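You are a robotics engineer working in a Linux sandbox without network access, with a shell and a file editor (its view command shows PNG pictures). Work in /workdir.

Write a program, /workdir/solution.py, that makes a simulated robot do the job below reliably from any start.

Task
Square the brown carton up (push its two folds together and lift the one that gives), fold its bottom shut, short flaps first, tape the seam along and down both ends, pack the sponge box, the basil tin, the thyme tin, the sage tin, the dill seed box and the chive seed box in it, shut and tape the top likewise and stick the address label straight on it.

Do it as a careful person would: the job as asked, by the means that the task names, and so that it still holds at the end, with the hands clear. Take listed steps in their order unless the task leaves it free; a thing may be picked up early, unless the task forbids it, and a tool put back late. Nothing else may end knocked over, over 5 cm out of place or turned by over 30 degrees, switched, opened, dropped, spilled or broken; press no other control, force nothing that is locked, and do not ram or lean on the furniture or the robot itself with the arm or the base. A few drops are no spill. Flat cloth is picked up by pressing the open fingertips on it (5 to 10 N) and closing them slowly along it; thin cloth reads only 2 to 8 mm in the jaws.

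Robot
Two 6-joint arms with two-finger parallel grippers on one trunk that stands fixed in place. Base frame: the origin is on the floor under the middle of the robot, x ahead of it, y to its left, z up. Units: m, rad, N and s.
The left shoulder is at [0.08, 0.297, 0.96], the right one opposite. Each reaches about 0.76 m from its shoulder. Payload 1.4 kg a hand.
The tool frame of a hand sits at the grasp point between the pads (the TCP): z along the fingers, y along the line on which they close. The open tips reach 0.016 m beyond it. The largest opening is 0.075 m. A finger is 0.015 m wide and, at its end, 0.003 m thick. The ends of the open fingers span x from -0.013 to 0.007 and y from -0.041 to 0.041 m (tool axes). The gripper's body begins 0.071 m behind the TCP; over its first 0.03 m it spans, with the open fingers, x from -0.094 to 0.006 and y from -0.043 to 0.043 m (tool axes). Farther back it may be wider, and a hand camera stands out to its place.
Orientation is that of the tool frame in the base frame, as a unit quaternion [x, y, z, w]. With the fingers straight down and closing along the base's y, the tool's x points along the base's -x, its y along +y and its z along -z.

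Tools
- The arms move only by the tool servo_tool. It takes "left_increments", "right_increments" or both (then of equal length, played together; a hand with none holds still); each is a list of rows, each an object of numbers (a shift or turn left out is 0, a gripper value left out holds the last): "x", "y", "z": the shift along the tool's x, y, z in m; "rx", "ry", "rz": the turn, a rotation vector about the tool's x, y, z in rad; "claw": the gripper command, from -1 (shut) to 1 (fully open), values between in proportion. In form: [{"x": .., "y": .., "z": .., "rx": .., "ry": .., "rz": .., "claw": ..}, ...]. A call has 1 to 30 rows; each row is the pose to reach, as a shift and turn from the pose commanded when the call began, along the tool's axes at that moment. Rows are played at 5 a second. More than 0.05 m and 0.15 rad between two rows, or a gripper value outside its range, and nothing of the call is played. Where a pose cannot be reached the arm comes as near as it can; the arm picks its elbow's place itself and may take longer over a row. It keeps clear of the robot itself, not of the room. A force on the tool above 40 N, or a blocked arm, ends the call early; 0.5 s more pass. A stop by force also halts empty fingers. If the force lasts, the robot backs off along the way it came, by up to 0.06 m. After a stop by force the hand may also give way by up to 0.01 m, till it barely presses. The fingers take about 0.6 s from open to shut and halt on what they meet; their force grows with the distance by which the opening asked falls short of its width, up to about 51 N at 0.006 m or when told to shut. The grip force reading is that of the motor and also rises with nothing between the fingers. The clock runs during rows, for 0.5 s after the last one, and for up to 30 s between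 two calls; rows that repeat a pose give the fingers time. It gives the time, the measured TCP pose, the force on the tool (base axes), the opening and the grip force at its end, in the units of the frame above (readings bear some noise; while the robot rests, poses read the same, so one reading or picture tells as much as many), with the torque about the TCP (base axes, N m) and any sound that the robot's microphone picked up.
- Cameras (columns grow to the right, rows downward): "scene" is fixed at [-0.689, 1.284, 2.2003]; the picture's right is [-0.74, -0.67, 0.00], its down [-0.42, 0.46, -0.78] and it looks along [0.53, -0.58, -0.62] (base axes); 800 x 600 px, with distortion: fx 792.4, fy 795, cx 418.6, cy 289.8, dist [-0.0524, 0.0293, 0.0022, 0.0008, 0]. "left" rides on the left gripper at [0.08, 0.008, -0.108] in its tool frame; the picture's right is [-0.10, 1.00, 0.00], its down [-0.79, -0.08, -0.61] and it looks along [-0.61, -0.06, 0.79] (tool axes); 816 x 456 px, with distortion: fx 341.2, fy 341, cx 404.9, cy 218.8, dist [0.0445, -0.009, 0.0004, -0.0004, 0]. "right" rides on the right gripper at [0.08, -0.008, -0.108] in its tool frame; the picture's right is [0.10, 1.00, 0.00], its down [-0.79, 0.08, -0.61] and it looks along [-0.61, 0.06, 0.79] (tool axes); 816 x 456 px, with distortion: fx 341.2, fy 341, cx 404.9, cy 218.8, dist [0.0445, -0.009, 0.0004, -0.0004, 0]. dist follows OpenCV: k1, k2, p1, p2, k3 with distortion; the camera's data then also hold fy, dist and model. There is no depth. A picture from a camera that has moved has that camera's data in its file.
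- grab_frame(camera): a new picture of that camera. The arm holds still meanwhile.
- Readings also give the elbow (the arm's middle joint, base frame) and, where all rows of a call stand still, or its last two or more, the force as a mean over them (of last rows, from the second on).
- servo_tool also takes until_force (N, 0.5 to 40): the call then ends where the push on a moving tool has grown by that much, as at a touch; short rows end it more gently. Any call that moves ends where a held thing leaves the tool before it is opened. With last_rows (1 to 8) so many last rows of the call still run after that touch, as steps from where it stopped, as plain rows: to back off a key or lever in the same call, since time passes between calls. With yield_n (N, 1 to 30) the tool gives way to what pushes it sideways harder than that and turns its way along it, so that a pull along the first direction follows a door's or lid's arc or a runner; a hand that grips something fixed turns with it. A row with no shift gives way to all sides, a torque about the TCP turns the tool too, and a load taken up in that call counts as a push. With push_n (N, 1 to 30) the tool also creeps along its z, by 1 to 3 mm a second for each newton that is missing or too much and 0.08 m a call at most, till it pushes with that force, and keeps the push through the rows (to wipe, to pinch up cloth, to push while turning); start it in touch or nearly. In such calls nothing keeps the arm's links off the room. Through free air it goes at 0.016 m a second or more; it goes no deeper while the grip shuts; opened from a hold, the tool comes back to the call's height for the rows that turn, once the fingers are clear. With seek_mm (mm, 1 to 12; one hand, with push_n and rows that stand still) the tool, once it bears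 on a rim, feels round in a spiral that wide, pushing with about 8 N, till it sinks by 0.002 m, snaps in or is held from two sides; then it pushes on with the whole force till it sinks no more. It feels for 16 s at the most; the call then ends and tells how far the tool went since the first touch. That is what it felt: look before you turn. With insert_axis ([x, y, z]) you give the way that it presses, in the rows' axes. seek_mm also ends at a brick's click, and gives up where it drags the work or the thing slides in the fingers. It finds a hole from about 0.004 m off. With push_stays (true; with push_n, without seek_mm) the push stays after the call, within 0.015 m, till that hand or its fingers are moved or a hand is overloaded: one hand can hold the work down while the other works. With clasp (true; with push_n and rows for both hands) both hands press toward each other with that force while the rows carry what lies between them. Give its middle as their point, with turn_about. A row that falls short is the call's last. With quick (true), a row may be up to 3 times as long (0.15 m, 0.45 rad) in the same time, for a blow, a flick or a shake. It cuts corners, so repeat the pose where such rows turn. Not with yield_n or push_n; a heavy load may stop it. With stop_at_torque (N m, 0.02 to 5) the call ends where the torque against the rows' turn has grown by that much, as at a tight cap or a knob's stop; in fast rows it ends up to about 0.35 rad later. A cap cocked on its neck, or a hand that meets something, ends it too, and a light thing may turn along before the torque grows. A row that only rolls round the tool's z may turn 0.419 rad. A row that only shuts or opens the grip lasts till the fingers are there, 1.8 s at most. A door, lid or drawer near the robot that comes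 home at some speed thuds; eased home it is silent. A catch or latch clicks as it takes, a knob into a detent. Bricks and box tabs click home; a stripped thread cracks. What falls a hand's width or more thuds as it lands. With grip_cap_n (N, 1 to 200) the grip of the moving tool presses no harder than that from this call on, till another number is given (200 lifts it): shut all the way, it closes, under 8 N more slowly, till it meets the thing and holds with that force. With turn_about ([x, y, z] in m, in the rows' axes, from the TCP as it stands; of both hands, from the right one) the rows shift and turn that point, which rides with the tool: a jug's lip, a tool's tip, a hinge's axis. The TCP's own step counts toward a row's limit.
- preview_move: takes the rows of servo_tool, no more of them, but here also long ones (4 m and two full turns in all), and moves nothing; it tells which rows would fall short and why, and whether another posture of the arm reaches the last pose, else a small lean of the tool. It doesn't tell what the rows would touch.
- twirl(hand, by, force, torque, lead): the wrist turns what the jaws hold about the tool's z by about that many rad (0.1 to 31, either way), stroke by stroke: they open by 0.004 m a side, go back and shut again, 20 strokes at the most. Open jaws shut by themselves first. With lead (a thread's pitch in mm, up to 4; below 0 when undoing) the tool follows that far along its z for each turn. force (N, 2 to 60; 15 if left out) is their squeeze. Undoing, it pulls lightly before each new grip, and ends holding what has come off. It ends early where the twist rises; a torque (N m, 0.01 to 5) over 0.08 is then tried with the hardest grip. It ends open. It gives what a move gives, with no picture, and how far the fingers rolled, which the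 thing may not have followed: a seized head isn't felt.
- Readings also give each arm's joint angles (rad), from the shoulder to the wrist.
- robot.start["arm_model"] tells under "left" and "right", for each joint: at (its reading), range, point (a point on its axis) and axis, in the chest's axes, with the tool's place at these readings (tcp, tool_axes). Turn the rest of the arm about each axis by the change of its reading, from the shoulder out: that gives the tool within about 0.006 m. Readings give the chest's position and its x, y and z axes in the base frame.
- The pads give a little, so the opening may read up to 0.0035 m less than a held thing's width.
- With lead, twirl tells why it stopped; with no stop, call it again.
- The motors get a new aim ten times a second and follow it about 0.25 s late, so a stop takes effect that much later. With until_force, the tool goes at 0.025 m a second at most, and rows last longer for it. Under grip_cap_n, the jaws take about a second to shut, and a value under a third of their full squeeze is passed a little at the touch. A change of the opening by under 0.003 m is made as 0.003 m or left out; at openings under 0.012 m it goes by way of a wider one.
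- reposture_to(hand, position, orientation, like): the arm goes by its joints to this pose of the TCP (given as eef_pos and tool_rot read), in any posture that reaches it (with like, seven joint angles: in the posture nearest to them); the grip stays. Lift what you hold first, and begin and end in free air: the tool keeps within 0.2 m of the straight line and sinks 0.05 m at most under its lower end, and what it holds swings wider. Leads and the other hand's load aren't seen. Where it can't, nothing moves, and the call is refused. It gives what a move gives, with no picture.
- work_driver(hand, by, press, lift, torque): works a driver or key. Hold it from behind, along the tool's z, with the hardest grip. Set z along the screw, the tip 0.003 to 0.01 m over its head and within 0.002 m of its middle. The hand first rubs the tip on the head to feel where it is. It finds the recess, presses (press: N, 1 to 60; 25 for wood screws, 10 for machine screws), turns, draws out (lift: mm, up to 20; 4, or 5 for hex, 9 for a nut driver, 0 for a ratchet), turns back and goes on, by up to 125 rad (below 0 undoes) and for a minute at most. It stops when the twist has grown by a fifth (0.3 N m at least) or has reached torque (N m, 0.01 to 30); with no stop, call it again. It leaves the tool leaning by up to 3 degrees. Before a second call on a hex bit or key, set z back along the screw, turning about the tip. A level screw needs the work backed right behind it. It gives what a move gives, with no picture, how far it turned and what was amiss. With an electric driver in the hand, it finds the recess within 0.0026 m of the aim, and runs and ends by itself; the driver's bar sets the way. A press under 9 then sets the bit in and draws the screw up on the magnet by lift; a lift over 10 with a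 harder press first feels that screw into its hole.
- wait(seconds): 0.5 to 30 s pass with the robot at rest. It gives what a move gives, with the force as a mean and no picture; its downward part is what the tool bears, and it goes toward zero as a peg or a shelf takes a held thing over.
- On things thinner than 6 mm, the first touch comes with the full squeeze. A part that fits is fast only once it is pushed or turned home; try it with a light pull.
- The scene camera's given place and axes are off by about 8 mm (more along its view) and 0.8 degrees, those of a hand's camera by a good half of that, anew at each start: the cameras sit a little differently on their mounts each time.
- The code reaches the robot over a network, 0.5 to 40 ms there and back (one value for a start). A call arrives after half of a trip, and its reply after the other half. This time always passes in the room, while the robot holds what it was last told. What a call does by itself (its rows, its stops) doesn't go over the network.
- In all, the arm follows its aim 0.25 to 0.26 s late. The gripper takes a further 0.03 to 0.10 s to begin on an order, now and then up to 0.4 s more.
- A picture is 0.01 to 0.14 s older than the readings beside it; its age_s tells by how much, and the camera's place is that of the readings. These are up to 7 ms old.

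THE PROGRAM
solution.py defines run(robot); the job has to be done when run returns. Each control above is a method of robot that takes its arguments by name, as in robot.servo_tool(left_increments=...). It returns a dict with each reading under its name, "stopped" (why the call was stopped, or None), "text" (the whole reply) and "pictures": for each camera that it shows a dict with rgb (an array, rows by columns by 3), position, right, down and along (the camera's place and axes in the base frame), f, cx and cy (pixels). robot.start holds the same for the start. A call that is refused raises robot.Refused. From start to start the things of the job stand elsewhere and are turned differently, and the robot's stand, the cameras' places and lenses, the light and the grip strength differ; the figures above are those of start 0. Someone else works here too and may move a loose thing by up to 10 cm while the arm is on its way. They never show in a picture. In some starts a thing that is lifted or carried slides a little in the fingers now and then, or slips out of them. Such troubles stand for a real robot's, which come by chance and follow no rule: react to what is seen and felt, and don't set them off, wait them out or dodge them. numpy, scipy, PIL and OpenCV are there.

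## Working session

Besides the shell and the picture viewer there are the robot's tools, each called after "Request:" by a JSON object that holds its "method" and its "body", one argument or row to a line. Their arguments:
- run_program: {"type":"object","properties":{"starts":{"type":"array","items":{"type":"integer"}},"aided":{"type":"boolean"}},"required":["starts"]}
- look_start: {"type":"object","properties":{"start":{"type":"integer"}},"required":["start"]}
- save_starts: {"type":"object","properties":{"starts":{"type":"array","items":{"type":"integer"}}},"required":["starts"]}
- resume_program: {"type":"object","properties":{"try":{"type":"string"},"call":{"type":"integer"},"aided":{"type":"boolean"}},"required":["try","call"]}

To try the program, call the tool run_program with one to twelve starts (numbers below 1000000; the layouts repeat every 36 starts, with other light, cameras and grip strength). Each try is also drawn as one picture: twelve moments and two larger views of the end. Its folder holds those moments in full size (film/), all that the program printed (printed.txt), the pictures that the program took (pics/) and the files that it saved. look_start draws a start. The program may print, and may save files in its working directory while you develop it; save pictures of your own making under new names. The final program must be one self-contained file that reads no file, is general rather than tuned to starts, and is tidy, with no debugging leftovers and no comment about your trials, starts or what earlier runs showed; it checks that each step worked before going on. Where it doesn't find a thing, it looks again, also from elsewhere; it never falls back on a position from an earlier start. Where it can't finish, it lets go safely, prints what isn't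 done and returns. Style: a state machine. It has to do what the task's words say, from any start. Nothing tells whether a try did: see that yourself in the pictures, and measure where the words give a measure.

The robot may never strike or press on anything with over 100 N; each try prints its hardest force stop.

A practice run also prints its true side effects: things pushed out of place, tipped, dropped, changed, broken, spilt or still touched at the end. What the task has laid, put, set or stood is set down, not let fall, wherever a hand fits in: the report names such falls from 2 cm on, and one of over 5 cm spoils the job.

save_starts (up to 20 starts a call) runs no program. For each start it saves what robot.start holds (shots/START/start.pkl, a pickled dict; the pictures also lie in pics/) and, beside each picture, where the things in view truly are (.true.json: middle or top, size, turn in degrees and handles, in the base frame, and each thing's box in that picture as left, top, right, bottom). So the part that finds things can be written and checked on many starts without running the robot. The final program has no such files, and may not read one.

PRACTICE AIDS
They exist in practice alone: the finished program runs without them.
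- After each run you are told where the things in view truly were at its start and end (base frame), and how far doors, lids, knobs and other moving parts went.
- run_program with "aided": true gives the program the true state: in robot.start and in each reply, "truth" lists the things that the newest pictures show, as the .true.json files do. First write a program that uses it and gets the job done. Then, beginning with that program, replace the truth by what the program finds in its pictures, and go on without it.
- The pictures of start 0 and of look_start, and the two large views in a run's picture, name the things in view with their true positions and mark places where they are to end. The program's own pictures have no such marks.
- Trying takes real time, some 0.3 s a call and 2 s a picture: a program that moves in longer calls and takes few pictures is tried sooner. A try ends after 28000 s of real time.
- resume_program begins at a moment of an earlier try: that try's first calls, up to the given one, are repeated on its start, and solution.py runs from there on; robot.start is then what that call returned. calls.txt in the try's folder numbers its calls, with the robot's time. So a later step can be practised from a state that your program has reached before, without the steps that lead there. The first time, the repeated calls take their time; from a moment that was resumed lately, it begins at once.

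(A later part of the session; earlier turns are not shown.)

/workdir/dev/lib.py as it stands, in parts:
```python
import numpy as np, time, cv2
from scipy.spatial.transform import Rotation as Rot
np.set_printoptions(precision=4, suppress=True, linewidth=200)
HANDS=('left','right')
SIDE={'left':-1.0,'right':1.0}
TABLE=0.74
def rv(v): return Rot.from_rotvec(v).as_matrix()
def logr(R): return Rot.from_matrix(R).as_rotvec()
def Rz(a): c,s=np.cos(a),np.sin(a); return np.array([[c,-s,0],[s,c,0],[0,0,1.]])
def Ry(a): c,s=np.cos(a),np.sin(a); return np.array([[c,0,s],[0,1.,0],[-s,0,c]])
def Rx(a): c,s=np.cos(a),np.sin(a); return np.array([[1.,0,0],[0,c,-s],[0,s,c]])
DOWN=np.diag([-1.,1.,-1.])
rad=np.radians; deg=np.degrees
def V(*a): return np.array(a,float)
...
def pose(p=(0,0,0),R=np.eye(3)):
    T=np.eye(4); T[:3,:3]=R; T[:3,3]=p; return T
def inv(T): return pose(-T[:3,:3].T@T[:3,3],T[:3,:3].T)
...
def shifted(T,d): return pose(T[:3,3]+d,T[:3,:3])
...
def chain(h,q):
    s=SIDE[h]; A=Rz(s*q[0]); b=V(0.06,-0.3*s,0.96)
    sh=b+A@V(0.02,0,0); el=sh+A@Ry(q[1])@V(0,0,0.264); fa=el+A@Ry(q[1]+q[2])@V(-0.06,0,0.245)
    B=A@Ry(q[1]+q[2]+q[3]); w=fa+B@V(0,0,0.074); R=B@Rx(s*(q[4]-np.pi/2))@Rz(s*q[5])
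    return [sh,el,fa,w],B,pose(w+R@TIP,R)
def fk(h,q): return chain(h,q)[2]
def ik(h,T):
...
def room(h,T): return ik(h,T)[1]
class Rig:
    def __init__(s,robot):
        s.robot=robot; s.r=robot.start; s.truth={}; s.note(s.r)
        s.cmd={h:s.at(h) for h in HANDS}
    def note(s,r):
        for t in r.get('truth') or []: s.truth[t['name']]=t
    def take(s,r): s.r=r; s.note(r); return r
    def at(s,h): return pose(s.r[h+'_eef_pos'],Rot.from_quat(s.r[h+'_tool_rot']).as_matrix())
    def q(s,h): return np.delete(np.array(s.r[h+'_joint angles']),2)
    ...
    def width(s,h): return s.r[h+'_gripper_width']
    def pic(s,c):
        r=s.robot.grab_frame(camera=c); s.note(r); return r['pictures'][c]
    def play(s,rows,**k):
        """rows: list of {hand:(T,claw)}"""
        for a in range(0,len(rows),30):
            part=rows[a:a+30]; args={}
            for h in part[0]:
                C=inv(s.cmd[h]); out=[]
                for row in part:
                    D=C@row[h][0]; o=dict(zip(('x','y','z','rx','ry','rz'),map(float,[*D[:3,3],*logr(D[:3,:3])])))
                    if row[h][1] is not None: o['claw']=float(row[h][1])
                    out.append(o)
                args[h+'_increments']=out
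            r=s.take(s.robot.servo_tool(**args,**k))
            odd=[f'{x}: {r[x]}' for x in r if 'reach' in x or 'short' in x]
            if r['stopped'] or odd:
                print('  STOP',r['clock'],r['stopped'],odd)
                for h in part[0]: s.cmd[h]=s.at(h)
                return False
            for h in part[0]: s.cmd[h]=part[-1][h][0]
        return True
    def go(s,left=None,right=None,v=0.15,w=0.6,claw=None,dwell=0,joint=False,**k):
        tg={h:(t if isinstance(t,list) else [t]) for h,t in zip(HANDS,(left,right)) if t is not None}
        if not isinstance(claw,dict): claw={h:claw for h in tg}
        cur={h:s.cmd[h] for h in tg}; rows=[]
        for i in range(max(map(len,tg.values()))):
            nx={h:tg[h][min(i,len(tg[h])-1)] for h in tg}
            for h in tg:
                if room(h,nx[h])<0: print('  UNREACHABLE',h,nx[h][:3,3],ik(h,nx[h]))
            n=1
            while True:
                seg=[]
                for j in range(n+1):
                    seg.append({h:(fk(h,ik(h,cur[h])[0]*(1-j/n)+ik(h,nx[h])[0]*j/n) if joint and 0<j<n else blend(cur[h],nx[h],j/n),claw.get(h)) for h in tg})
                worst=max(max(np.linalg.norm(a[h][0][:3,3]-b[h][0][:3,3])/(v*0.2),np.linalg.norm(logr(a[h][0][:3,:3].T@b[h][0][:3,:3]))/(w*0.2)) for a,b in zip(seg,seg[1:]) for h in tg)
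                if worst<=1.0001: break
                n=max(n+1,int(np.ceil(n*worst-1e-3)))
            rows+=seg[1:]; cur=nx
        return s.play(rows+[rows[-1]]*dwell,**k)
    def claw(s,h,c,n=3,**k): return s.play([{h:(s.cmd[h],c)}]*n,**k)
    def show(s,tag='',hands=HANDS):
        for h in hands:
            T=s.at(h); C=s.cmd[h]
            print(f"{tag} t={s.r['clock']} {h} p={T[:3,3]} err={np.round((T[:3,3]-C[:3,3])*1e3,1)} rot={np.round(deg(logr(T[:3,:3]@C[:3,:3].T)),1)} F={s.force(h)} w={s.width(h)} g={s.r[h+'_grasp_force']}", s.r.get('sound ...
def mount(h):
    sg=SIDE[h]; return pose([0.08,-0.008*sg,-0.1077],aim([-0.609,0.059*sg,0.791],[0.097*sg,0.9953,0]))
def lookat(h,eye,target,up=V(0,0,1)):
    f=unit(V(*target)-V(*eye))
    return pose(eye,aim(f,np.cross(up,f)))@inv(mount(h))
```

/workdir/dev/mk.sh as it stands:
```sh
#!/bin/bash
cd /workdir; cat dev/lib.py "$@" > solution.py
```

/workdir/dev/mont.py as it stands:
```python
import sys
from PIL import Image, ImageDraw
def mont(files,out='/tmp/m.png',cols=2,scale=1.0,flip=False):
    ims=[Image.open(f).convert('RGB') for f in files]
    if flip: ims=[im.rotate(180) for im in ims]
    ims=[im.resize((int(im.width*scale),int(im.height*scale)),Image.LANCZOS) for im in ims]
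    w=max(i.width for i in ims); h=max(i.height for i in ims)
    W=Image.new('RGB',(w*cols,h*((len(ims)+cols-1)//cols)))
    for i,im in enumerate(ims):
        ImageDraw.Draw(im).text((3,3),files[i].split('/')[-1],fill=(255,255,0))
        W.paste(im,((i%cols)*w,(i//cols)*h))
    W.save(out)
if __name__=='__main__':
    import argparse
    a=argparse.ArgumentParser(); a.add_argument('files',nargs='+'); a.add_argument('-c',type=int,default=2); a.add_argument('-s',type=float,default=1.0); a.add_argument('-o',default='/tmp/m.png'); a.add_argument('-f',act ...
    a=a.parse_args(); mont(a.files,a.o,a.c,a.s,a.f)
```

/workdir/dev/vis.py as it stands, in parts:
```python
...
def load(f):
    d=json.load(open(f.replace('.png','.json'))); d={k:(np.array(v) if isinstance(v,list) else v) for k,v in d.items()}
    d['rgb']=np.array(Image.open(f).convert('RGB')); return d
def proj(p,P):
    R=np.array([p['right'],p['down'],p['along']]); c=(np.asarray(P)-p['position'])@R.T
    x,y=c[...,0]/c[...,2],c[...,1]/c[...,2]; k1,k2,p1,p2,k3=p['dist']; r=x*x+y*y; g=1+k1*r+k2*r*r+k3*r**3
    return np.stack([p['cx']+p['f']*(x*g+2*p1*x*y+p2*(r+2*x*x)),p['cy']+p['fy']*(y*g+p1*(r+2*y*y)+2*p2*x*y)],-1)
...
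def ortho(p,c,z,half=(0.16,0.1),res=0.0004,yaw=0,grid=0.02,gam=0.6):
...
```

```bash
cd /workdir
cat > dev/cal.py <<'EOF'
# ---------------------------------------------------------------- calibration
def gravity_torques(h,q):
    (sh,el,fa,w),B,T=chain(h,q); s=SIDE[h]
    across=B[:,1]; palm=w+T[:3,:3]@V(0.005,0,0.07)
    loads=[((sh+el)/2,1.4,1),((el+fa)/2,1.0,2),((fa+w)/2,0.45,3),(w,0.4,4),(palm,0.75,5)]
    axes=[(sh,V(0,0,0)),(sh,across),(el,across),(fa,across),(w,s*B[:,0]),(w,s*T[:3,2])]
    return np.array([sum(np.cross(c-o,V(0,0,-9.81*m))@a for c,m,k in loads if k>=j) for j,(o,a) in enumerate(axes)])
GIVE=rad(V(0,0.03,0.03,0.3,0.3,0)); PLAY=rad(V(0,0.05,0.1,0.15,0.15,0.15))
def droop(h,q):
    t=gravity_torques(h,q); return GIVE*t+PLAY*np.tanh(t/0.05)
def normalised(pic,uv):
    K=np.array([[pic['f'],0,pic['cx']],[0,pic['fy'],pic['cy']],[0,0,1]])
    return cv2.undistortPoints(np.array(uv,float).reshape(-1,1,2),K,np.array(pic['dist'])).reshape(-1,2)
def find_tracks(shots):
    sift=cv2.SIFT_create(nfeatures=2500,contrastThreshold=0.012)
    grey=[cv2.cvtColor(s['pic']['rgb'],cv2.COLOR_RGB2GRAY) for s in shots]
    free={}
    for h in HANDS:
        a=np.array([g for g,s in zip(grey,shots) if s['hand']==h])
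        m=(np.percentile(a,80,axis=0)<0.55*np.median(a)+15).astype('uint8'); m[420:]=1
        free[h]=cv2.resize(1-cv2.dilate(m,np.ones((11,11))),None,fx=2,fy=2,interpolation=cv2.INTER_NEAREST)
    spots,marks=[],[]
    for g,s in zip(grey,shots):
        g=cv2.resize(np.clip(g*(120/np.median(g)),0,255).astype('uint8'),None,fx=2,fy=2,interpolation=cv2.INTER_CUBIC)
        k,d=sift.detectAndCompute(g,free[s['hand']])
        spots.append(normalised(s['pic'],np.array([x.pt for x in k])/2-0.375)); marks.append(np.sqrt(d/d.sum(1,keepdims=True)))
    root={}
    def find(a):
        while root.setdefault(a,a)!=a: a=root[a]
        return a
    for i in range(len(shots)):
        for j in range(i):
            S=marks[i]@marks[j].T; best=S.argmax(1); rows=np.arange(len(S)); top=S[rows,best]
            mutual=S.argmax(0)[best]==rows; S[rows,best]=0
            good=np.flatnonzero(mutual&(1-top<0.6*(1-S.max(1))))
            if len(good)<15: continue
            _,ok=cv2.findEssentialMat(spots[i][good],spots[j][best[good]],np.eye(3),cv2.RANSAC,0.999,0.8/341)
            if ok is None or ok.sum()<12: continue
            for a in good[ok.ravel()>0]: root[find((i,a))]=find((j,best[a]))
    groups={}
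    for a in list(root): groups.setdefault(find(a),[]).append(a)
    return [[(i,*spots[i][k]) for i,k in g] for g in groups.values() if len({i for i,_ in g})==len(g)>=3]
PRIOR=np.r_[rad([1.2,0.4,0.5,2.5,1.5,1.5]),[0.003,0.003,0.004],rad([0.6,0.6,0.6])]
JITTER=np.r_[[0.0005]*3,rad([0.08]*3)]
def small(x): return pose(x[:3],rv(x[3:]))
def camera_pose(h,q,x): return fk(h,q+x[:6]+droop(h,q))@mount(h)@small(x[6:])
def adjust(shots,tracks,verbose=False):
    n=len(shots); arm=[HANDS.index(s['hand']) for s in shots]
    x=np.zeros((2,12)); jit=np.zeros((n,6))
    def cameras(): return np.array([camera_pose(s['hand'],s['q'],x[a])@small(j) for s,a,j in zip(shots,arm,jit)])
    C=cameras(); X=[]; obs=[]
    for t in tracks:
        t=np.array(t); i=t[:,0].astype(int)
        d=np.einsum('nij,nj->ni',C[i,:3,:3],np.c_[t[:,1:],np.ones(len(t))]); d/=np.linalg.norm(d,axis=1)[:,None]
        Q=np.eye(3)-d[:,:,None]*d[:,None,:]
        if np.linalg.eigvalsh(Q.sum(0))[0]<0.02: continue
        p=np.linalg.solve(Q.sum(0),np.einsum('nij,nj->i',Q,C[i,:3,3]))
        if 0.2<p[0]<1.2 and 0.6<p[2]<1.3 and (((p-C[i,:3,3])*d).sum(1)>0.1).all():
            obs+=[(k,len(X),u,v) for k,u,v in t]; X.append(p)
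    obs=np.array(obs); X=np.array(X); I,J,U=obs[:,0].astype(int),obs[:,1].astype(int),obs[:,2:]
    sigma=np.r_[PRIOR,PRIOR,np.tile(JITTER,n)]; px=0.5/341
    for it in range(25):
        C=cameras(); c=np.einsum('nji,nj->ni',C[I,:3,:3],X[J]-C[I,:3,3]); c[:,2]=np.maximum(c[:,2],0.05)
        r=(c[:,:2]/c[:,2:]-U)/px; size=np.linalg.norm(r,axis=1); w=1/(1+(size/max(1.2,60*0.7**it))**2)
        D=np.zeros((len(c),2,3)); D[:,0,0]=D[:,1,1]=1/c[:,2]; D[:,:,2]=-c[:,:2]/c[:,2:]**2; D/=px
        Jc=np.concatenate([-D,np.cross(D,c[:,None,:])],axis=2); Jp=D@C[I,:3,:3].transpose(0,2,1)
        Hp=np.zeros((len(X),3,3))+np.eye(3)*10; gp=np.zeros((len(X),3)); Hc=np.zeros((n,6,6)); gc=np.zeros((n,6)); E=np.zeros((len(X),n,6,3))
        Wc=(Jc*w[:,None,None]).transpose(0,2,1); Wp=(Jp*w[:,None,None]).transpose(0,2,1)
        np.add.at(Hp,J,Wp@Jp); np.add.at(gp,J,(Wp@r[:,:,None])[...,0]); np.add.at(Hc,I,Wc@Jc); np.add.at(gc,I,(Wc@r[:,:,None])[...,0]); E[J,I]=Wc@Jp
        E=E.reshape(len(X),n*6,3); Hi=np.linalg.inv(Hp); EH=E@Hi
        H=block_diag(*Hc)-np.tensordot(EH,E,([0,2],[0,2])); g=gc.ravel()-np.einsum('pij,pj->i',EH,gp)
        M=np.c_[np.zeros((n*6,24)),np.eye(n*6)]
        for k,(s,a) in enumerate(zip(shots,arm)):
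            back=inv(camera_pose(s['hand'],s['q'],x[a]))
            for m in range(12):
                d=back@camera_pose(s['hand'],s['q'],x[a]+np.eye(12)[m]*1e-5); M[k*6:k*6+6,a*12+m]=np.r_[d[:3,3],logr(d[:3,:3])]/1e-5
        A=M.T@H@M+np.diag(sigma**-2.); step=-np.linalg.solve(A,M.T@g+np.r_[x.ravel(),jit.ravel()]/sigma**2)
        x+=step[:24].reshape(2,12); jit+=step[24:].reshape(n,6)
        X-=np.einsum('pij,pj->pi',Hi,gp+np.einsum('pji,j->pi',E,M@step))
    return x,dict(X=X,C=cameras(),jit=jit,cov=np.linalg.inv(A)[:24,:24],px=np.median(size)*0.5,count=np.bincount(I,w>0.5,n))
EOF
sed -i 's/^from scipy.spatial.transform import Rotation as Rot/from scipy.spatial.transform import Rotation as Rot\nfrom scipy.linalg import block_diag/' dev/lib.py
cat > /tmp/k.py <<'EOF'
import pickle,sys
exec(open('dev/lib.py').read()); exec(open('dev/cal.py').read())
for s in (13,12):
    log,truth=pickle.load(open(f'runs/004_start{s}/cal.pkl','rb'))
    shots=[dict(hand=l[0],q=ik(l[0],l[2])[0],pic=l[4]) for l in log]
    t=time.time(); tr=find_tracks(shots); t1=time.time(); x,o=adjust(shots,tr); print(t1-t,time.time()-t1,len(o['X']),o['px'])
    pickle.dump((shots,tr,x,o,truth),open(f'dev/cal{s}.pkl','wb'))
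    sd=np.sqrt(np.diag(o['cov'])).reshape(2,12); U=np.r_[[57.3]*6,[1e3]*3,[57.3]*3]
    for a in range(2): print((x[a]*U).round(2),'\n  sd',(sd[a]*U).round(2))
    print('jit',(o['jit'].std(0)*U[6:]).round(2))
    X=o['X']
    for n in ['sponge box','basil tin','thyme tin','sage tin','dill seed box','chive seed box','address label']:
        c=V(*truth[n]['centre']); m=(np.linalg.norm(X[:,:2]-c[:2],axis=1)<0.02)&(abs(X[:,2]-truth[n]['foot_top_z'][1])<0.012)
        if m.sum(): print(n,m.sum(),((np.median(X[m],0)-V(c[0],c[1],truth[n]['foot_top_z'][1]))*1e3).round(1))
EOF
python3 /tmp/k.py
```

```text
59.15767002105713 10.44411826133728 1940 0.2532817290492797
[ 1.92 -0.06 -0.37 -0.24  0.56 -3.25 -3.7  -0.29  6.36 -0.19 -0.66  0.55] 
  sd [0.07 0.08 0.12 0.11 0.04 0.52 1.11 0.3  0.43 0.03 0.32 0.41]
[-1.44  0.26 -0.41  3.95 -0.51 -0.5   2.9   3.42  5.54  0.43  0.28 -0.22] 
  sd [0.07 0.09 0.15 0.12 0.04 0.52 1.1  0.32 0.45 0.04 0.32 0.41]
jit [0.33 0.32 0.37 0.05 0.07 0.06]
sponge box 38 [ 4.2 -7.3 -1.3]
basil tin 1 [-12.1 -10.1   3.5]
thyme tin 1 [  6.  -15.3 -12. ]
sage tin 4 [-3.9 -9.4 -2. ]
dill seed box 5 [ 9.  -7.6 -1.6]
chive seed box 25 [  0.3 -10.   -1.6]
50.62754964828491 9.944108009338379 2284 0.27299860226541767
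[-0.22  0.17 -0.31  1.68 -0.67 -1.12  3.47 -1.14 -6.91  0.27  0.49  0.2 ] 
  sd [0.07 0.08 0.12 0.1  0.03 0.52 1.18 0.29 0.43 0.03 0.31 0.41]
[-0.15 -0.02  0.04  1.11 -1.14 -2.2   0.81 -1.61 -2.62 -0.38  0.29 -0.3 ] 
  sd [0.07 0.09 0.14 0.11 0.04 0.52 1.17 0.29 0.44 0.03 0.32 0.41]
jit [0.32 0.24 0.25 0.04 0.08 0.07]
sponge box 33 [-5.8  2.2 -3.3]
basil tin 46 [-6.6 -3.  -0.9]
thyme tin 35 [-5.7 -0.  -2. ]
sage tin 37 [-5.3 -3.8 -3.2]
dill seed box 11 [ 6.3 -4.8 -1.3]
chive seed box 37 [-7.4  3.  -2. ]
```

```bash
cd /workdir; cat > /tmp/k.py <<'EOF'
import pickle,sys
sys.path.insert(0,'dev')
exec(open('dev/lib.py').read()); exec(open('dev/cal.py').read())
from vis import *
out=[]
for s in (13,12):
    shots,tr,x,o,truth=pickle.load(open(f'dev/cal{s}.pkl','rb'))
    for k in (1,0 if s==13 else 6,23,32):
        sh=shots[k]; C=camera_pose(sh['hand'],sh['q'],x[HANDS.index(sh['hand'])]); p=dict(sh['pic'],position=C[:3,3],right=C[:3,0],down=C[:3,1],along=C[:3,2])
        t=truth['sponge box'] if k<22 else truth['brown carton'] if 'brown carton' in truth else None
        z=t['foot_top_z'][1] if k<22 else 0.751
        im=ortho(p,t['centre'],z,half=(0.14,0.13),res=0.0006,yaw=0,grid=0)
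        for n,u in truth.items():
            if 'size' not in u or 'centre' not in u or 'board' in n: continue
            a,b=u['size'][0]/2,u['size'][1]/2
            P=np.array([[a,b,0],[-a,b,0],[-a,-b,0],[a,-b,0]]) if 'tin' not in n else np.array([[a*np.cos(w),a*np.sin(w),0] for w in np.arange(0,6.28,0.3)])
            P=P@Rz(rad(u['yaw'])).T+V(*u['centre'][:2],u['foot_top_z'][1])
            P=C[:3,3]+(P-C[:3,3])*((z-C[2,3])/(P[:,2:]-C[2,3]))
            uv=np.c_[(t['centre'][1]+0.13-P[:,1])/0.0006,(t['centre'][0]+0.14-P[:,0])/0.0006]
            cv2.polylines(im,[np.round(uv*8).astype('i4')],True,(0,0,255),1,cv2.LINE_AA,3)
        out.append(im)
Image.fromarray(np.vstack([np.hstack(out[:4]),np.hstack(out[4:])])).save('/tmp/m.png')
EOF
python3 /tmp/k.py
```

```text
(no output)
```

View /tmp/m.png

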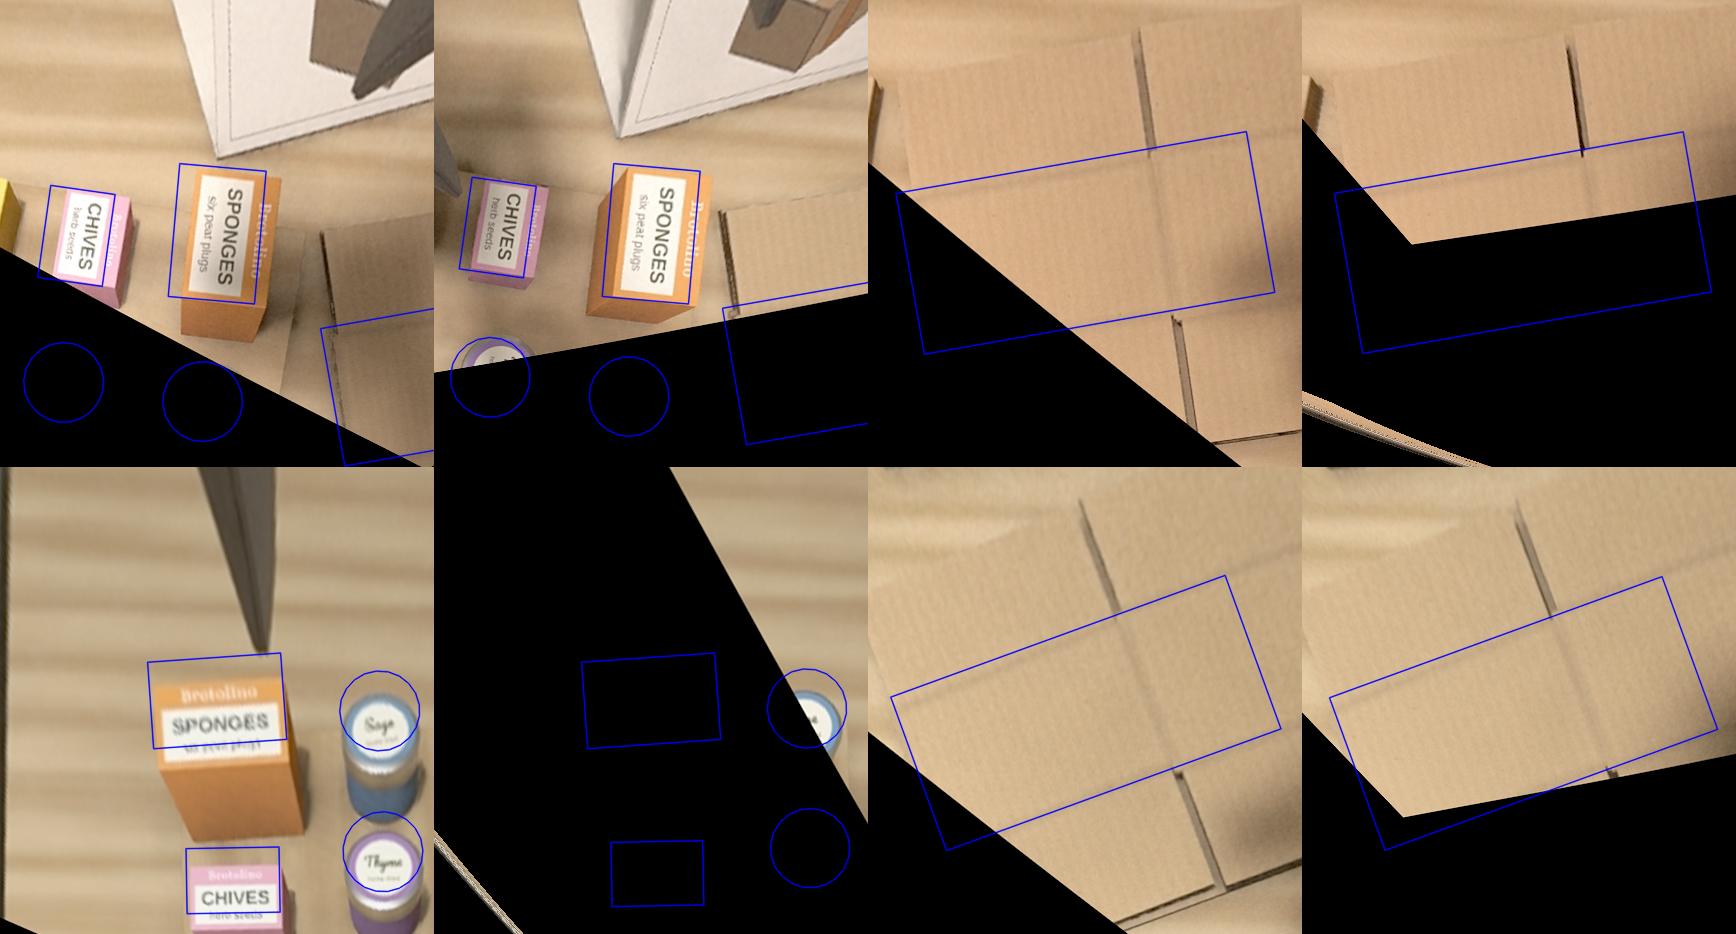

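```bash
cd /workdir; python3 - <<'EOF'
s=open('dev/lib.py').read()
s=s.replace("""        s.cmd={h:s.at(h) for h in HANDS}
    def note""","""        s.x={h:np.zeros(12) for h in HANDS}; s.shift=np.zeros(3)
        s.cmd={h:s.at(h) for h in HANDS}
    def calibrated(s,x,shift=(0,0,0)):
        raw={h:s.told(h,s.cmd[h]) for h in HANDS}; s.x=dict(zip(HANDS,np.array(x))); s.shift=V(*shift)
        s.cmd={h:s.real(h,raw[h]) for h in HANDS}
    def real(s,h,T):
        q=ik(h,T)[0]; return shifted(fk(h,q+s.x[h][:6]+droop(h,q))@inv(fk(h,q))@T,s.shift)
    def told(s,h,T):
        G=T
        for _ in range(4): G=G@inv(s.real(h,G))@T
        return G
    def note""")
s=s.replace("def at(s,h): return pose(","def at(s,h): return s.real(h,s.read(h))\n    def read(s,h): return pose(")
s=s.replace("C=inv(s.cmd[h]); out=[]","C=inv(s.told(h,s.cmd[h])); out=[]").replace("D=C@row[h][0];","D=C@s.told(h,row[h][0]);")
s=s.replace("""s.note(r); return r['pictures'][c]""","""s.note(r); p=r['pictures'][c]
        if c in HANDS:
            C=s.at(c)@mount(c)@small(s.x[c][6:]); p=dict(p,position=C[:3,3],right=C[:3,0],down=C[:3,1],along=C[:3,2])
        p['hands']={h:(s.at(h),s.width(h)) for h in HANDS}; p['truth']=r.get('truth'); p['cam']=c; s.shots.append(p)
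        import pickle; pickle.dump(p,open('shot%02d.pkl'%len(s.shots),'wb'))
        return p""")
s=s.replace("s.truth={};","s.truth={}; s.shots=[];")
s=s.replace("if room(h,nx[h])<0:","if room(h,s.told(h,nx[h]))<0:")
open('dev/lib.py','w').write(s)
import pickle,numpy as np
with open('dev/cached.py','w') as f:
    f.write('CAL={\n')
    for k,sh in ((13,(-0.001,0.009,0.0015)),(12,(0.007,0.001,0.002))):
        x=pickle.load(open(f'dev/cal{k}.pkl','rb'))[2]; f.write(f'{k}:({np.round(x,5).tolist()},{sh}),\n')
    f.write('}\n')
EOF
cat > dev/mk.sh <<'EOF'
#!/bin/bash
cd /workdir; cat dev/lib.py dev/cal.py dev/cached.py "$@" > solution.py
EOF
cat > dev/e3.py <<'EOF'
def run(robot):
    g=Rig(robot); g.calibrated(*CAL[13])
    P=V(0.42,-0.08,0.93)
    g.go(left=pose([0.3,0.35,1.0],DOWN),joint=True)
    g.go(right=pose(P,Ry(-0.2)@DOWN),joint=True)
    T=lookat('left',P+V(0,0.38,0.1),P+V(0,0,0.12)); print(ik('left',T))
    g.go(left=T,joint=True,dwell=2); g.pic('left'); g.pic('right')
    g.claw('right',-1,6); g.pic('left'); g.pic('right')
    g.go(right=pose(P,Ry(-0.2)@Rz(1.57)@DOWN),joint=True,dwell=2); g.pic('left')
    g.claw('right',1,6); g.pic('left')
    g.show()
EOF
dev/mk.sh dev/e3.py
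```

```text
(no output)
```

Request:
{"method": "run_program", "body": {
  "starts": [13]
}}

```text
start 13: the program ran to its end; ended at 15 s after 12 calls; force stops 0; side effects: none; picture: runs/005_start13/film.png
truly, at the start (base frame, m): brown carton middle [0.397, 0.074, 0.742], turned -80.0 degrees; sponge box middle [0.458, 0.271, 0.77], turned 175.0 degrees; brown carton inside top [0.353, 0.067, 0.818], turned -80.0 degrees; basil tin middle [0.385, 0.453, 0.765], turned 164.0 degrees; thyme tin middle [0.373, 0.366, 0.765], turned 172.0 degrees; sage tin middle [0.361, 0.279, 0.765], turned -180.0 degrees; dill seed box middle [0.482, 0.442, 0.761], turned 169.0 degrees; chive seed box middle [0.471, 0.36, 0.761], turned 172.0 degrees; address label middle [0.402, -0.449, 0.824], turned -90.0 degrees; brown carton front bottom flap middle [0.309, 0.059, 0.742], turned to 0.0 degrees (shut 90.0, open 0.0); brown carton left bottom flap middle [0.307, 0.094, 0.748], turned to 0.0 degrees (shut 90.0, open 0.0); brown carton back bottom flap middle [0.334, -0.089, 0.751], turned to 0.0 degrees (shut 90.0, open 0.0); goods board middle [0.423, 0.359, 0.744], turned 172.0 degrees; brown carton left wall middle [0.391, 0.109, 0.748], turned to 2.0 degrees (shut 90.0, open 0.0); brown carton back wall middle [0.422, -0.074, 0.751], turned to 178.0 degrees (shut 90.0, open 0.0); brown carton left top flap middle [0.474, 0.123, 0.748], turned to 0.0 degrees (shut 90.0, open 0.0)
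truly, at the end (base frame, m): sponge box middle [0.458, 0.271, 0.77], turned 175.0 degrees; brown carton inside top [0.353, 0.067, 0.818], turned -80.0 degrees; basil tin middle [0.385, 0.453, 0.765], turned 164.0 degrees; thyme tin middle [0.373, 0.366, 0.765], turned 172.0 degrees; sage tin middle [0.361, 0.279, 0.765], turned -180.0 degrees; dill seed box middle [0.482, 0.442, 0.761], turned 169.0 degrees; chive seed box middle [0.471, 0.36, 0.761], turned 172.0 degrees; address label middle [0.402, -0.449, 0.824], turned -90.0 degrees; brown carton back wall middle [0.422, -0.074, 0.751], turned to 178.0 degrees (shut 90.0, open 0.0); brown carton back top flap middle [0.509, -0.059, 0.751], turned to 0.0 degrees (shut 90.0, open 0.0); brown carton back bottom flap middle [0.334, -0.089, 0.751], turned to 0.0 degrees (shut 90.0, open 0.0); brown carton front top flap middle [0.484, 0.089, 0.742], turned to 0.0 degrees (shut 90.0, open 0.0); brown carton front bottom flap middle [0.309, 0.059, 0.742], turned to 0.0 degrees (shut 90.0, open 0.0); brown carton left wall middle [0.391, 0.109, 0.748], turned to 2.0 degrees (shut 90.0, open 0.0); green tape gun middle [0.407, -0.313, 0.778], turned 0.0 degrees; brown carton left top flap middle [0.474, 0.123, 0.748], turned to 0.0 degrees (shut 90.0, open 0.0)
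truly, parts that move: brown carton front bottom flap turns from 90 (shut) to 0 (open) degrees: 0 at the start, 0 to 0 on the way, 0 at the end; brown carton left bottom flap turns from 90 (shut) to 0 (open) degrees: 0 at the start, 0 to 0 on the way, 0 at the end; brown carton back bottom flap turns from 90 (shut) to 0 (open) degrees: 0 at the start, 0 to 0 on the way, 0 at the end; brown carton left wall turns from 90 (shut) to 0 (open) degrees: 2 at the start, 2 to 2 on the way, 2 at the end; brown carton back wall turns from 90 (shut) to 0 (open) degrees: 178 at the start, 178 to 178 on the way, 178 at the end; brown carton left top flap turns from 90 (shut) to 0 (open) degrees: 0 at the start, 0 to 0 on the way, 0 at the end; brown carton back top flap turns from 90 (shut) to 0 (open) degrees: 0 at the start, 0 to 0 on the way, 0 at the end; brown carton front top flap turns from 90 (shut) to 0 (open) degrees: 0 at the start, 0 to 0 on the way, 0 at the end
(array([ 0.0619,  0.339 ,  1.352 ,  1.3621,  0.6085, -1.3659]), np.float64(0.17391178763603188))
 t=15.2 left p=[0.4169 0.1678 1.0345] err=[-2.9  2.1 -0.3] rot=[0.4 0.2 0.5] F=[-2.   0.2 -1.2] w=0.075 g=0.0 
 t=15.2 right p=[ 0.4202 -0.0792  0.9291] err=[ 0.2  0.8 -0.9] rot=[ 0.1  0.3 -0.2] F=[-3.1 -2.5 -1.1] w=0.0745 g=0.1
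```

```bash
cd /workdir; cat >> dev/vis.py <<'EOF'
import pickle
def shot(run,k): return pickle.load(open(f'/workdir/runs/{run}/shot{k:02d}.pkl','rb'))
def plane(p,O,A,B,ra,rb,res=0.0005,grid=0.02,gam=0.5):
    """columns along A (ra), rows along B (rb)"""
    a=np.arange(*ra,res); b=np.arange(*rb,res); Bb,Aa=np.meshgrid(b,a,indexing='ij')
    uv=proj(p,O+Aa[...,None]*A+Bb[...,None]*B).astype('f4'); im=cv2.remap(p['rgb'],uv[...,0],uv[...,1],cv2.INTER_CUBIC)
    im=((im/255.)**gam*255).astype('uint8').copy()
    for g in (np.arange(-30,31)*grid if grid else []):
        i=int(round((g-rb[0])/res)); j=int(round((g-ra[0])/res))
        if 0<=i<len(b): im[i,::4]=(0,255,255); cv2.putText(im,'%d'%round(g*1e3),(2,i),0,0.35,(255,255,0))
        if 0<=j<len(a): im[::4,j]=(0,255,255); cv2.putText(im,'%d'%round(g*1e3),(j,10),0,0.35,(255,255,0))
    return im
EOF
cat > /tmp/k.py <<'EOF'
import sys; sys.path.insert(0,'dev')
from vis import *
ims=[]
for k,ax in ((1,0),(3,0),(5,1),(6,1)):
    p=shot('005_start13',k); T=p['hands']['right'][0]
    ims.append(plane(p,T[:3,3],T[:3,ax],T[:3,2],(-0.13,0.12),(-0.26,0.04),res=0.0006))
Image.fromarray(np.hstack(ims)).save('/tmp/m.png')
Image.fromarray(np.hstack([(255*(shot('005_start13',k)['rgb']/255.)**0.5).astype('uint8') for k in (2,4)])).save('/tmp/a.png')
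EOF
python3 /tmp/k.py
```

```text
(no output)
```

View /tmp/m.png

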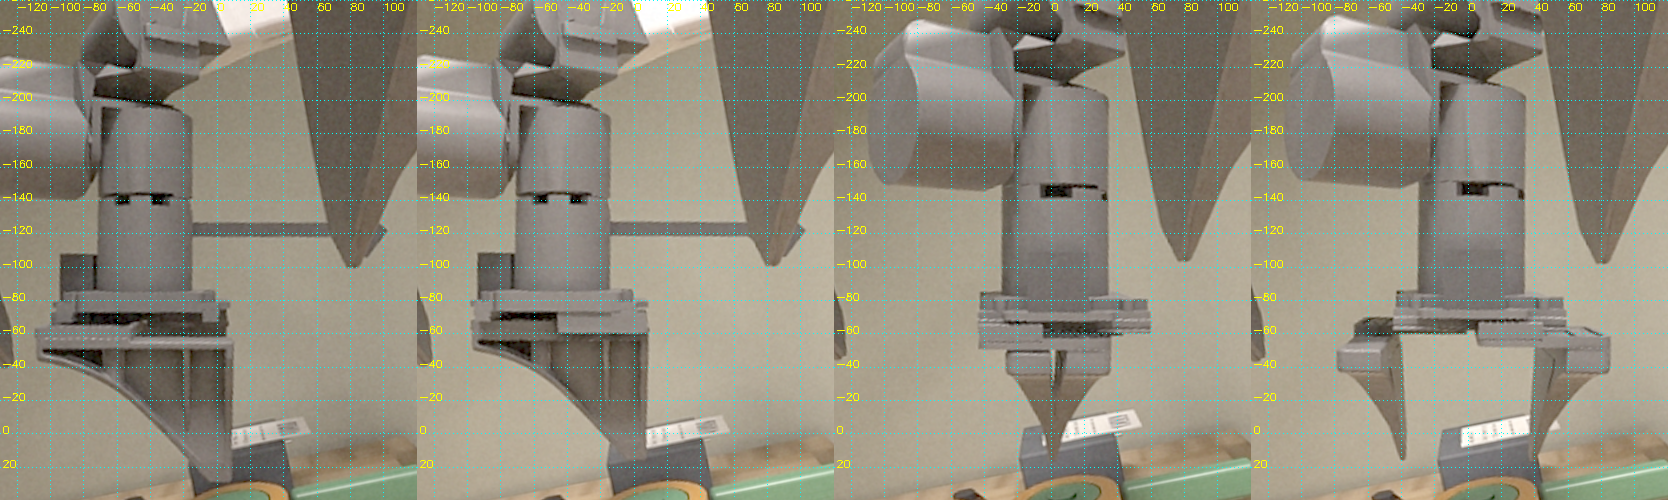

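View /tmp/a.png

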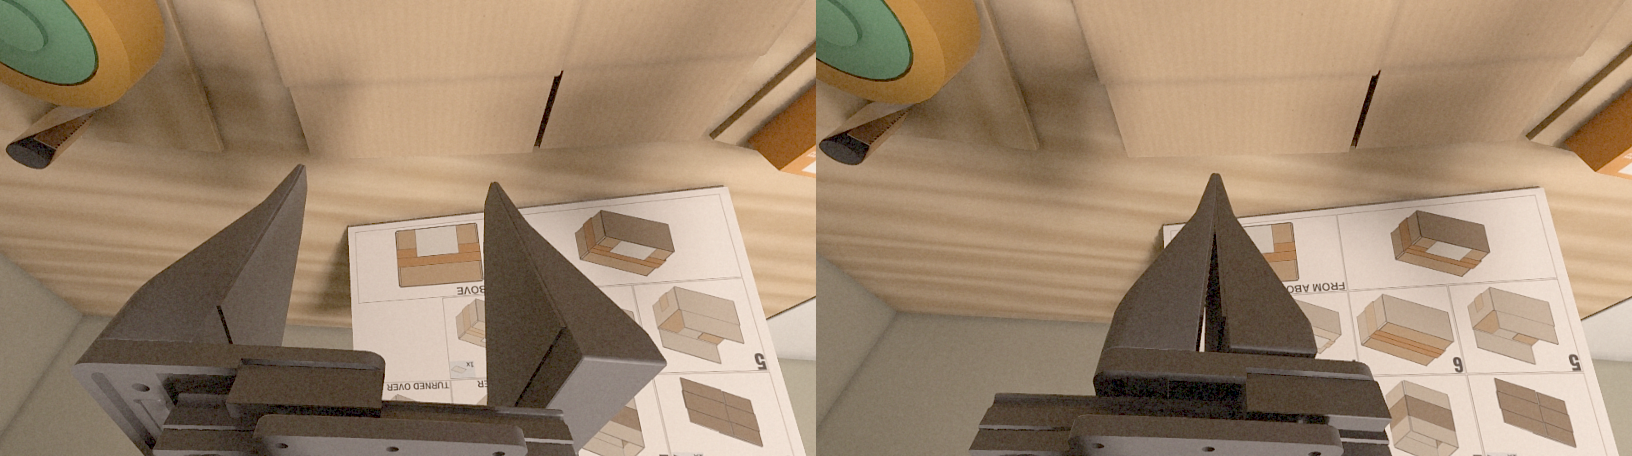

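```bash
cd /workdir
cat > dev/tools.py <<'EOF'
def state(g,tag=''):
    t=g.r.get('truth') or []; d={x['name']:x for x in t}
    o=' '.join(n.replace('brown carton ','').replace(' flap','').replace('bottom','B').replace(' top','T').replace(' B','B')+'=%.0f'%x['now'] for n,x in sorted(d.items()) if 'now' in x)
    c=d.get('brown carton'); print(tag,o,(c['centre'],c['yaw'],c['tilt']) if c else '')
def carton_frame(g):
    t=g.truth['brown carton']; return pose([*t['centre'][:2],TABLE],Rz(rad(t['yaw']+90)))
def tip(C,p,R,off=(0,0,0.016)):
    """tool pose whose point `off` is at p, both in frame C"""
    return C@pose(p,R)@pose(-V(*off))
EOF
cat > dev/e4.py <<'EOF'
def run(robot):
    g=Rig(robot); g.calibrated(*CAL[13]); C=carton_frame(g)
    RL=Ry(-0.3)@DOWN; RR=Ry(-0.3)@DOWN
    L=lambda y,z,t=0:tip(C,(-0.02,y,z),Rx(-t)@RL); R=lambda y,z:tip(C,(-0.02,y,z),RR)
    g.go(left=L(0.125,0.1),right=R(-0.275,0.1),joint=True,claw=-1)
    g.go(left=L(0.125,0.003),right=R(-0.275,0.003),v=0.08); g.show('down'); g.pic('right'); g.pic('left'); g.pic('scene'); state(g)
    g.go(left=L(0.112,0.003),right=R(-0.258,0.003),v=0.02); g.show('push'); state(g)
    def arc(a): a=rad(a); return R(-0.11-0.148*np.cos(a),0.15*np.sin(a)-0.003)
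    g.go(right=[arc(a) for a in (5,10,20)],v=0.04); g.show('20'); state(g)
    g.go(right=[arc(a) for a in (30,40,50)],v=0.06); g.show('50'); state(g); g.pic('scene')
    g.go(right=[arc(a) for a in (40,30)],v=0.06); g.show('30'); state(g)
    g.go(right=[arc(a) for a in (20,10)],v=0.06); g.show('10'); state(g)
    g.go(right=[arc(a) for a in (20,30,40,50)],left=[L(0.112,0.003,t) for t in (0,0.2,0.4,0.7)],v=0.06); g.show('50'); state(g)
    g.go(right=[arc(a) for a in (60,70,80,90)],v=0.06); g.show('90'); state(g); g.pic('scene')
    for b in (80,70,60,50,40): g.go(right=arc(b),v=0.06); g.show(str(b),['right']); state(g)
    g.pic('scene')
EOF
dev/mk.sh dev/tools.py dev/e4.py
```

```text
(no output)
```

Request:
{"method": "run_program", "body": {
  "starts": [13],
  "aided": true
}}

```text
start 13: the program ran to its end; ended at 26 s after 20 calls; force stops 0; side effects: none; picture: runs/006_start13/film.png
truly, at the start (base frame, m): brown carton middle [0.397, 0.074, 0.742], turned -80.0 degrees; sponge box middle [0.458, 0.271, 0.77], turned 175.0 degrees; brown carton inside top [0.353, 0.067, 0.818], turned -80.0 degrees; basil tin middle [0.385, 0.453, 0.765], turned 164.0 degrees; thyme tin middle [0.373, 0.366, 0.765], turned 172.0 degrees; sage tin middle [0.361, 0.279, 0.765], turned -180.0 degrees; dill seed box middle [0.482, 0.442, 0.761], turned 169.0 degrees; chive seed box middle [0.471, 0.36, 0.761], turned 172.0 degrees; address label middle [0.402, -0.449, 0.824], turned -90.0 degrees; brown carton front bottom flap middle [0.309, 0.059, 0.742], turned to 0.0 degrees (shut 90.0, open 0.0); brown carton left bottom flap middle [0.307, 0.094, 0.748], turned to 0.0 degrees (shut 90.0, open 0.0); brown carton back bottom flap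 middle [0.334, -0.089, 0.751], turned to 0.0 degrees (shut 90.0, open 0.0); goods board middle [0.423, 0.359, 0.744], turned 172.0 degrees; brown carton left wall middle [0.391, 0.109, 0.748], turned to 2.0 degrees (shut 90.0, open 0.0); brown carton back wall middle [0.422, -0.074, 0.751], turned to 178.0 degrees (shut 90.0, open 0.0); brown carton left top flap middle [0.474, 0.123, 0.748], turned to 0.0 degrees (shut 90.0, open 0.0)
truly, at the end (base frame, m): brown carton middle [0.397, 0.071, 0.742], turned -80.0 degrees; sponge box middle [0.458, 0.271, 0.77], turned 175.0 degrees; brown carton inside top [0.353, 0.063, 0.818], turned -80.0 degrees; basil tin middle [0.385, 0.453, 0.765], turned 164.0 degrees; thyme tin middle [0.373, 0.366, 0.765], turned 172.0 degrees; sage tin middle [0.361, 0.279, 0.765], turned -180.0 degrees; dill seed box middle [0.482, 0.442, 0.761], turned 169.0 degrees; chive seed box middle [0.471, 0.36, 0.761], turned 172.0 degrees; address label middle [0.402, -0.449, 0.824], turned -90.0 degrees; brown carton left wall middle [0.39, 0.106, 0.748], turned to 2.0 degrees (shut 90.0, open 0.0); brown carton left bottom flap middle [0.307, 0.091, 0.748], turned to 0.0 degrees (shut 90.0, open 0.0); brown carton back wall middle [0.423, -0.076, 0.751], turned to 178.0 degrees (shut 90.0, open 0.0); brown carton left top flap middle [0.474, 0.121, 0.748], turned to 0.0 degrees (shut 90.0, open 0.0); brown carton front bottom flap middle [0.309, 0.055, 0.742], turned to 0.0 degrees (shut 90.0, open 0.0); brown carton back bottom flap middle [0.335, -0.092, 0.751], turned to 0.0 degrees (shut 90.0, open 0.0); brown carton back top flap middle [0.51, -0.061, 0.751], turned to 0.0 degrees (shut 90.0, open 0.0)
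truly, parts that move: brown carton front bottom flap turns from 90 (shut) to 0 (open) degrees: 0 at the start, 0 to 0 on the way, 0 at the end; brown carton left bottom flap turns from 90 (shut) to 0 (open) degrees: 0 at the start, 0 to 0 on the way, 0 at the end; brown carton back bottom flap turns from 90 (shut) to 0 (open) degrees: 0 at the start, 0 to 0 on the way, 0 at the end; brown carton left wall turns from 90 (shut) to 0 (open) degrees: 2 at the start, 2 to 2 on the way, 2 at the end; brown carton back wall turns from 90 (shut) to 0 (open) degrees: 178 at the start, 178 to 178 on the way, 178 at the end; brown carton left top flap turns from 90 (shut) to 0 (open) degrees: 0 at the start, 0 to 0 on the way, 0 at the end; brown carton right wall turns from 90 (shut) to 0 (open) degrees: 2 at the start, 2 to 2 on the way, 2 at the end; brown carton right bottom flap turns from 90 (shut) to 0 (open) degrees: -0 at the start, -0 to -0 on the way, -0 at the end
([0.397, 0.073, 0.742], -80.0, 0)
30 t=12.5 left p=[0.3525 0.181  0.7574] err=[-0.7  1.  -0.9] rot=[ 0.2  0.1 -0.2] F=[-1.8  2.2  0.8] w=0.0 g=38.2 
30 t=12.5 right p=[ 0.4139 -0.1648  0.8284] err=[-0.1  0.   1.2] rot=[ 0.1  0.1 -0.4] F=[-0.5  0.5  0.3] w=0.0 g=38.4 
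 back wall=178 frontB=0 leftB=0 leftT=0 left wall=2 rightB=-0 right wall=2 ([0.397, 0.073, 0.742], -80.0, 0)
10 t=14.2 left p=[0.3526 0.181  0.7574] err=[-0.6  1.  -0.9] rot=[ 0.2  0.1 -0.2] F=[-2.1  0.8  0.5] w=0.0 g=38.3 
10 t=14.2 right p=[ 0.4159 -0.1822  0.7782] err=[-1.1 -0.  -0.1] rot=[-0.1  0.1 -0.2] F=[-2.7 -0.2  2.3] w=0.0 g=38.6 
 back wall=178 leftB=0 leftT=0 left wall=2 rightB=-0 right wall=2 ([0.397, 0.073, 0.742], -80.0, 0)
50 t=17.3 left p=[0.3512 0.1899 0.7544] err=[-0.3  0.2 -0.3] rot=[0.5 0.2 0.3] F=[1.6 0.2 1. ] w=0.0 g=38.2 
50 t=17.3 right p=[ 0.4084 -0.1321  0.8656] err=[ 0.1  0.2 -1.6] rot=[0.1 0.1 0.2] F=[-0.6 -1.4 -3.1] w=0.0 g=38.1 
 back wall=178 frontB=0 leftB=0 leftT=0 left wall=2 rightB=-0 right wall=2 ([0.397, 0.071, 0.742], -80.0, 0)
90 t=20.2 left p=[0.3503 0.1899 0.7545] err=[-1.1  0.2 -0.2] rot=[0.5 0.3 0.3] F=[ 0.8 -0.2  0.7] w=0.0 g=38.2 
90 t=20.2 right p=[ 0.392  -0.0391  0.9027] err=[ 0.3 -0.5  0.4] rot=[ 0.2 -0.2  0.3] F=[-4.8 -3.3 -1.6] w=0.0 g=38.4 
 backB=0 back wall=178 frontB=0 frontT=0 leftB=0 leftT=0 left wall=2 ([0.397, 0.071, 0.742], -80.0, 0)
80 t=21.5 right p=[ 0.3946 -0.0649  0.8986] err=[-1.6 -1.  -1.4] rot=[-0.2  0.1 -0.1] F=[4.2 3.3 0.5] w=0.0 g=38.1 
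 backB=0 back wall=178 frontB=0 leftB=0 leftT=0 left wall=2 right wall=2 ([0.397, 0.071, 0.742], -80.0, 0)
70 t=22.8 right p=[ 0.4003 -0.0906  0.8929] err=[-0.2 -2.1 -0.4] rot=[-0.3  0.3 -0.3] F=[6.  4.9 0.7] w=0.0 g=38.2 
 backB=0 back wall=178 frontB=0 leftB=0 leftT=0 left wall=2 right wall=2 ([0.397, 0.071, 0.742], -80.0, 0)
60 t=24.0 right p=[ 0.4028 -0.1123  0.8819] err=[-1.8 -0.8 -0.3] rot=[ 0.   0.4 -0.3] F=[ 4.7  3.5 -0.6] w=0.0 g=37.7 
 back wall=178 frontB=0 leftB=0 leftT=0 left wall=2 rightB=-0 right wall=2 ([0.397, 0.071, 0.742], -80.0, 0)
50 t=25.1 right p=[ 0.4086 -0.1312  0.8683] err=[0.3 1.1 1.1] rot=[-0.3 -0.  -0.5] F=[1.2 1.8 1.5] w=0.0 g=38.4 
 back wall=178 frontB=0 leftB=0 leftT=0 left wall=2 rightB=-0 right wall=2 ([0.397, 0.071, 0.742], -80.0, 0)
40 t=26.3 right p=[ 0.412  -0.1509  0.8503] err=[ 0.5 -0.6  1.6] rot=[-0.1 -0.1 -0.5] F=[0.3 1.  2.3] w=0.0 g=38.3 
 back wall=178 frontB=0 leftB=0 leftT=0 left wall=2 rightB=-0 right wall=2 ([0.397, 0.071, 0.742], -80.0, 0)
```

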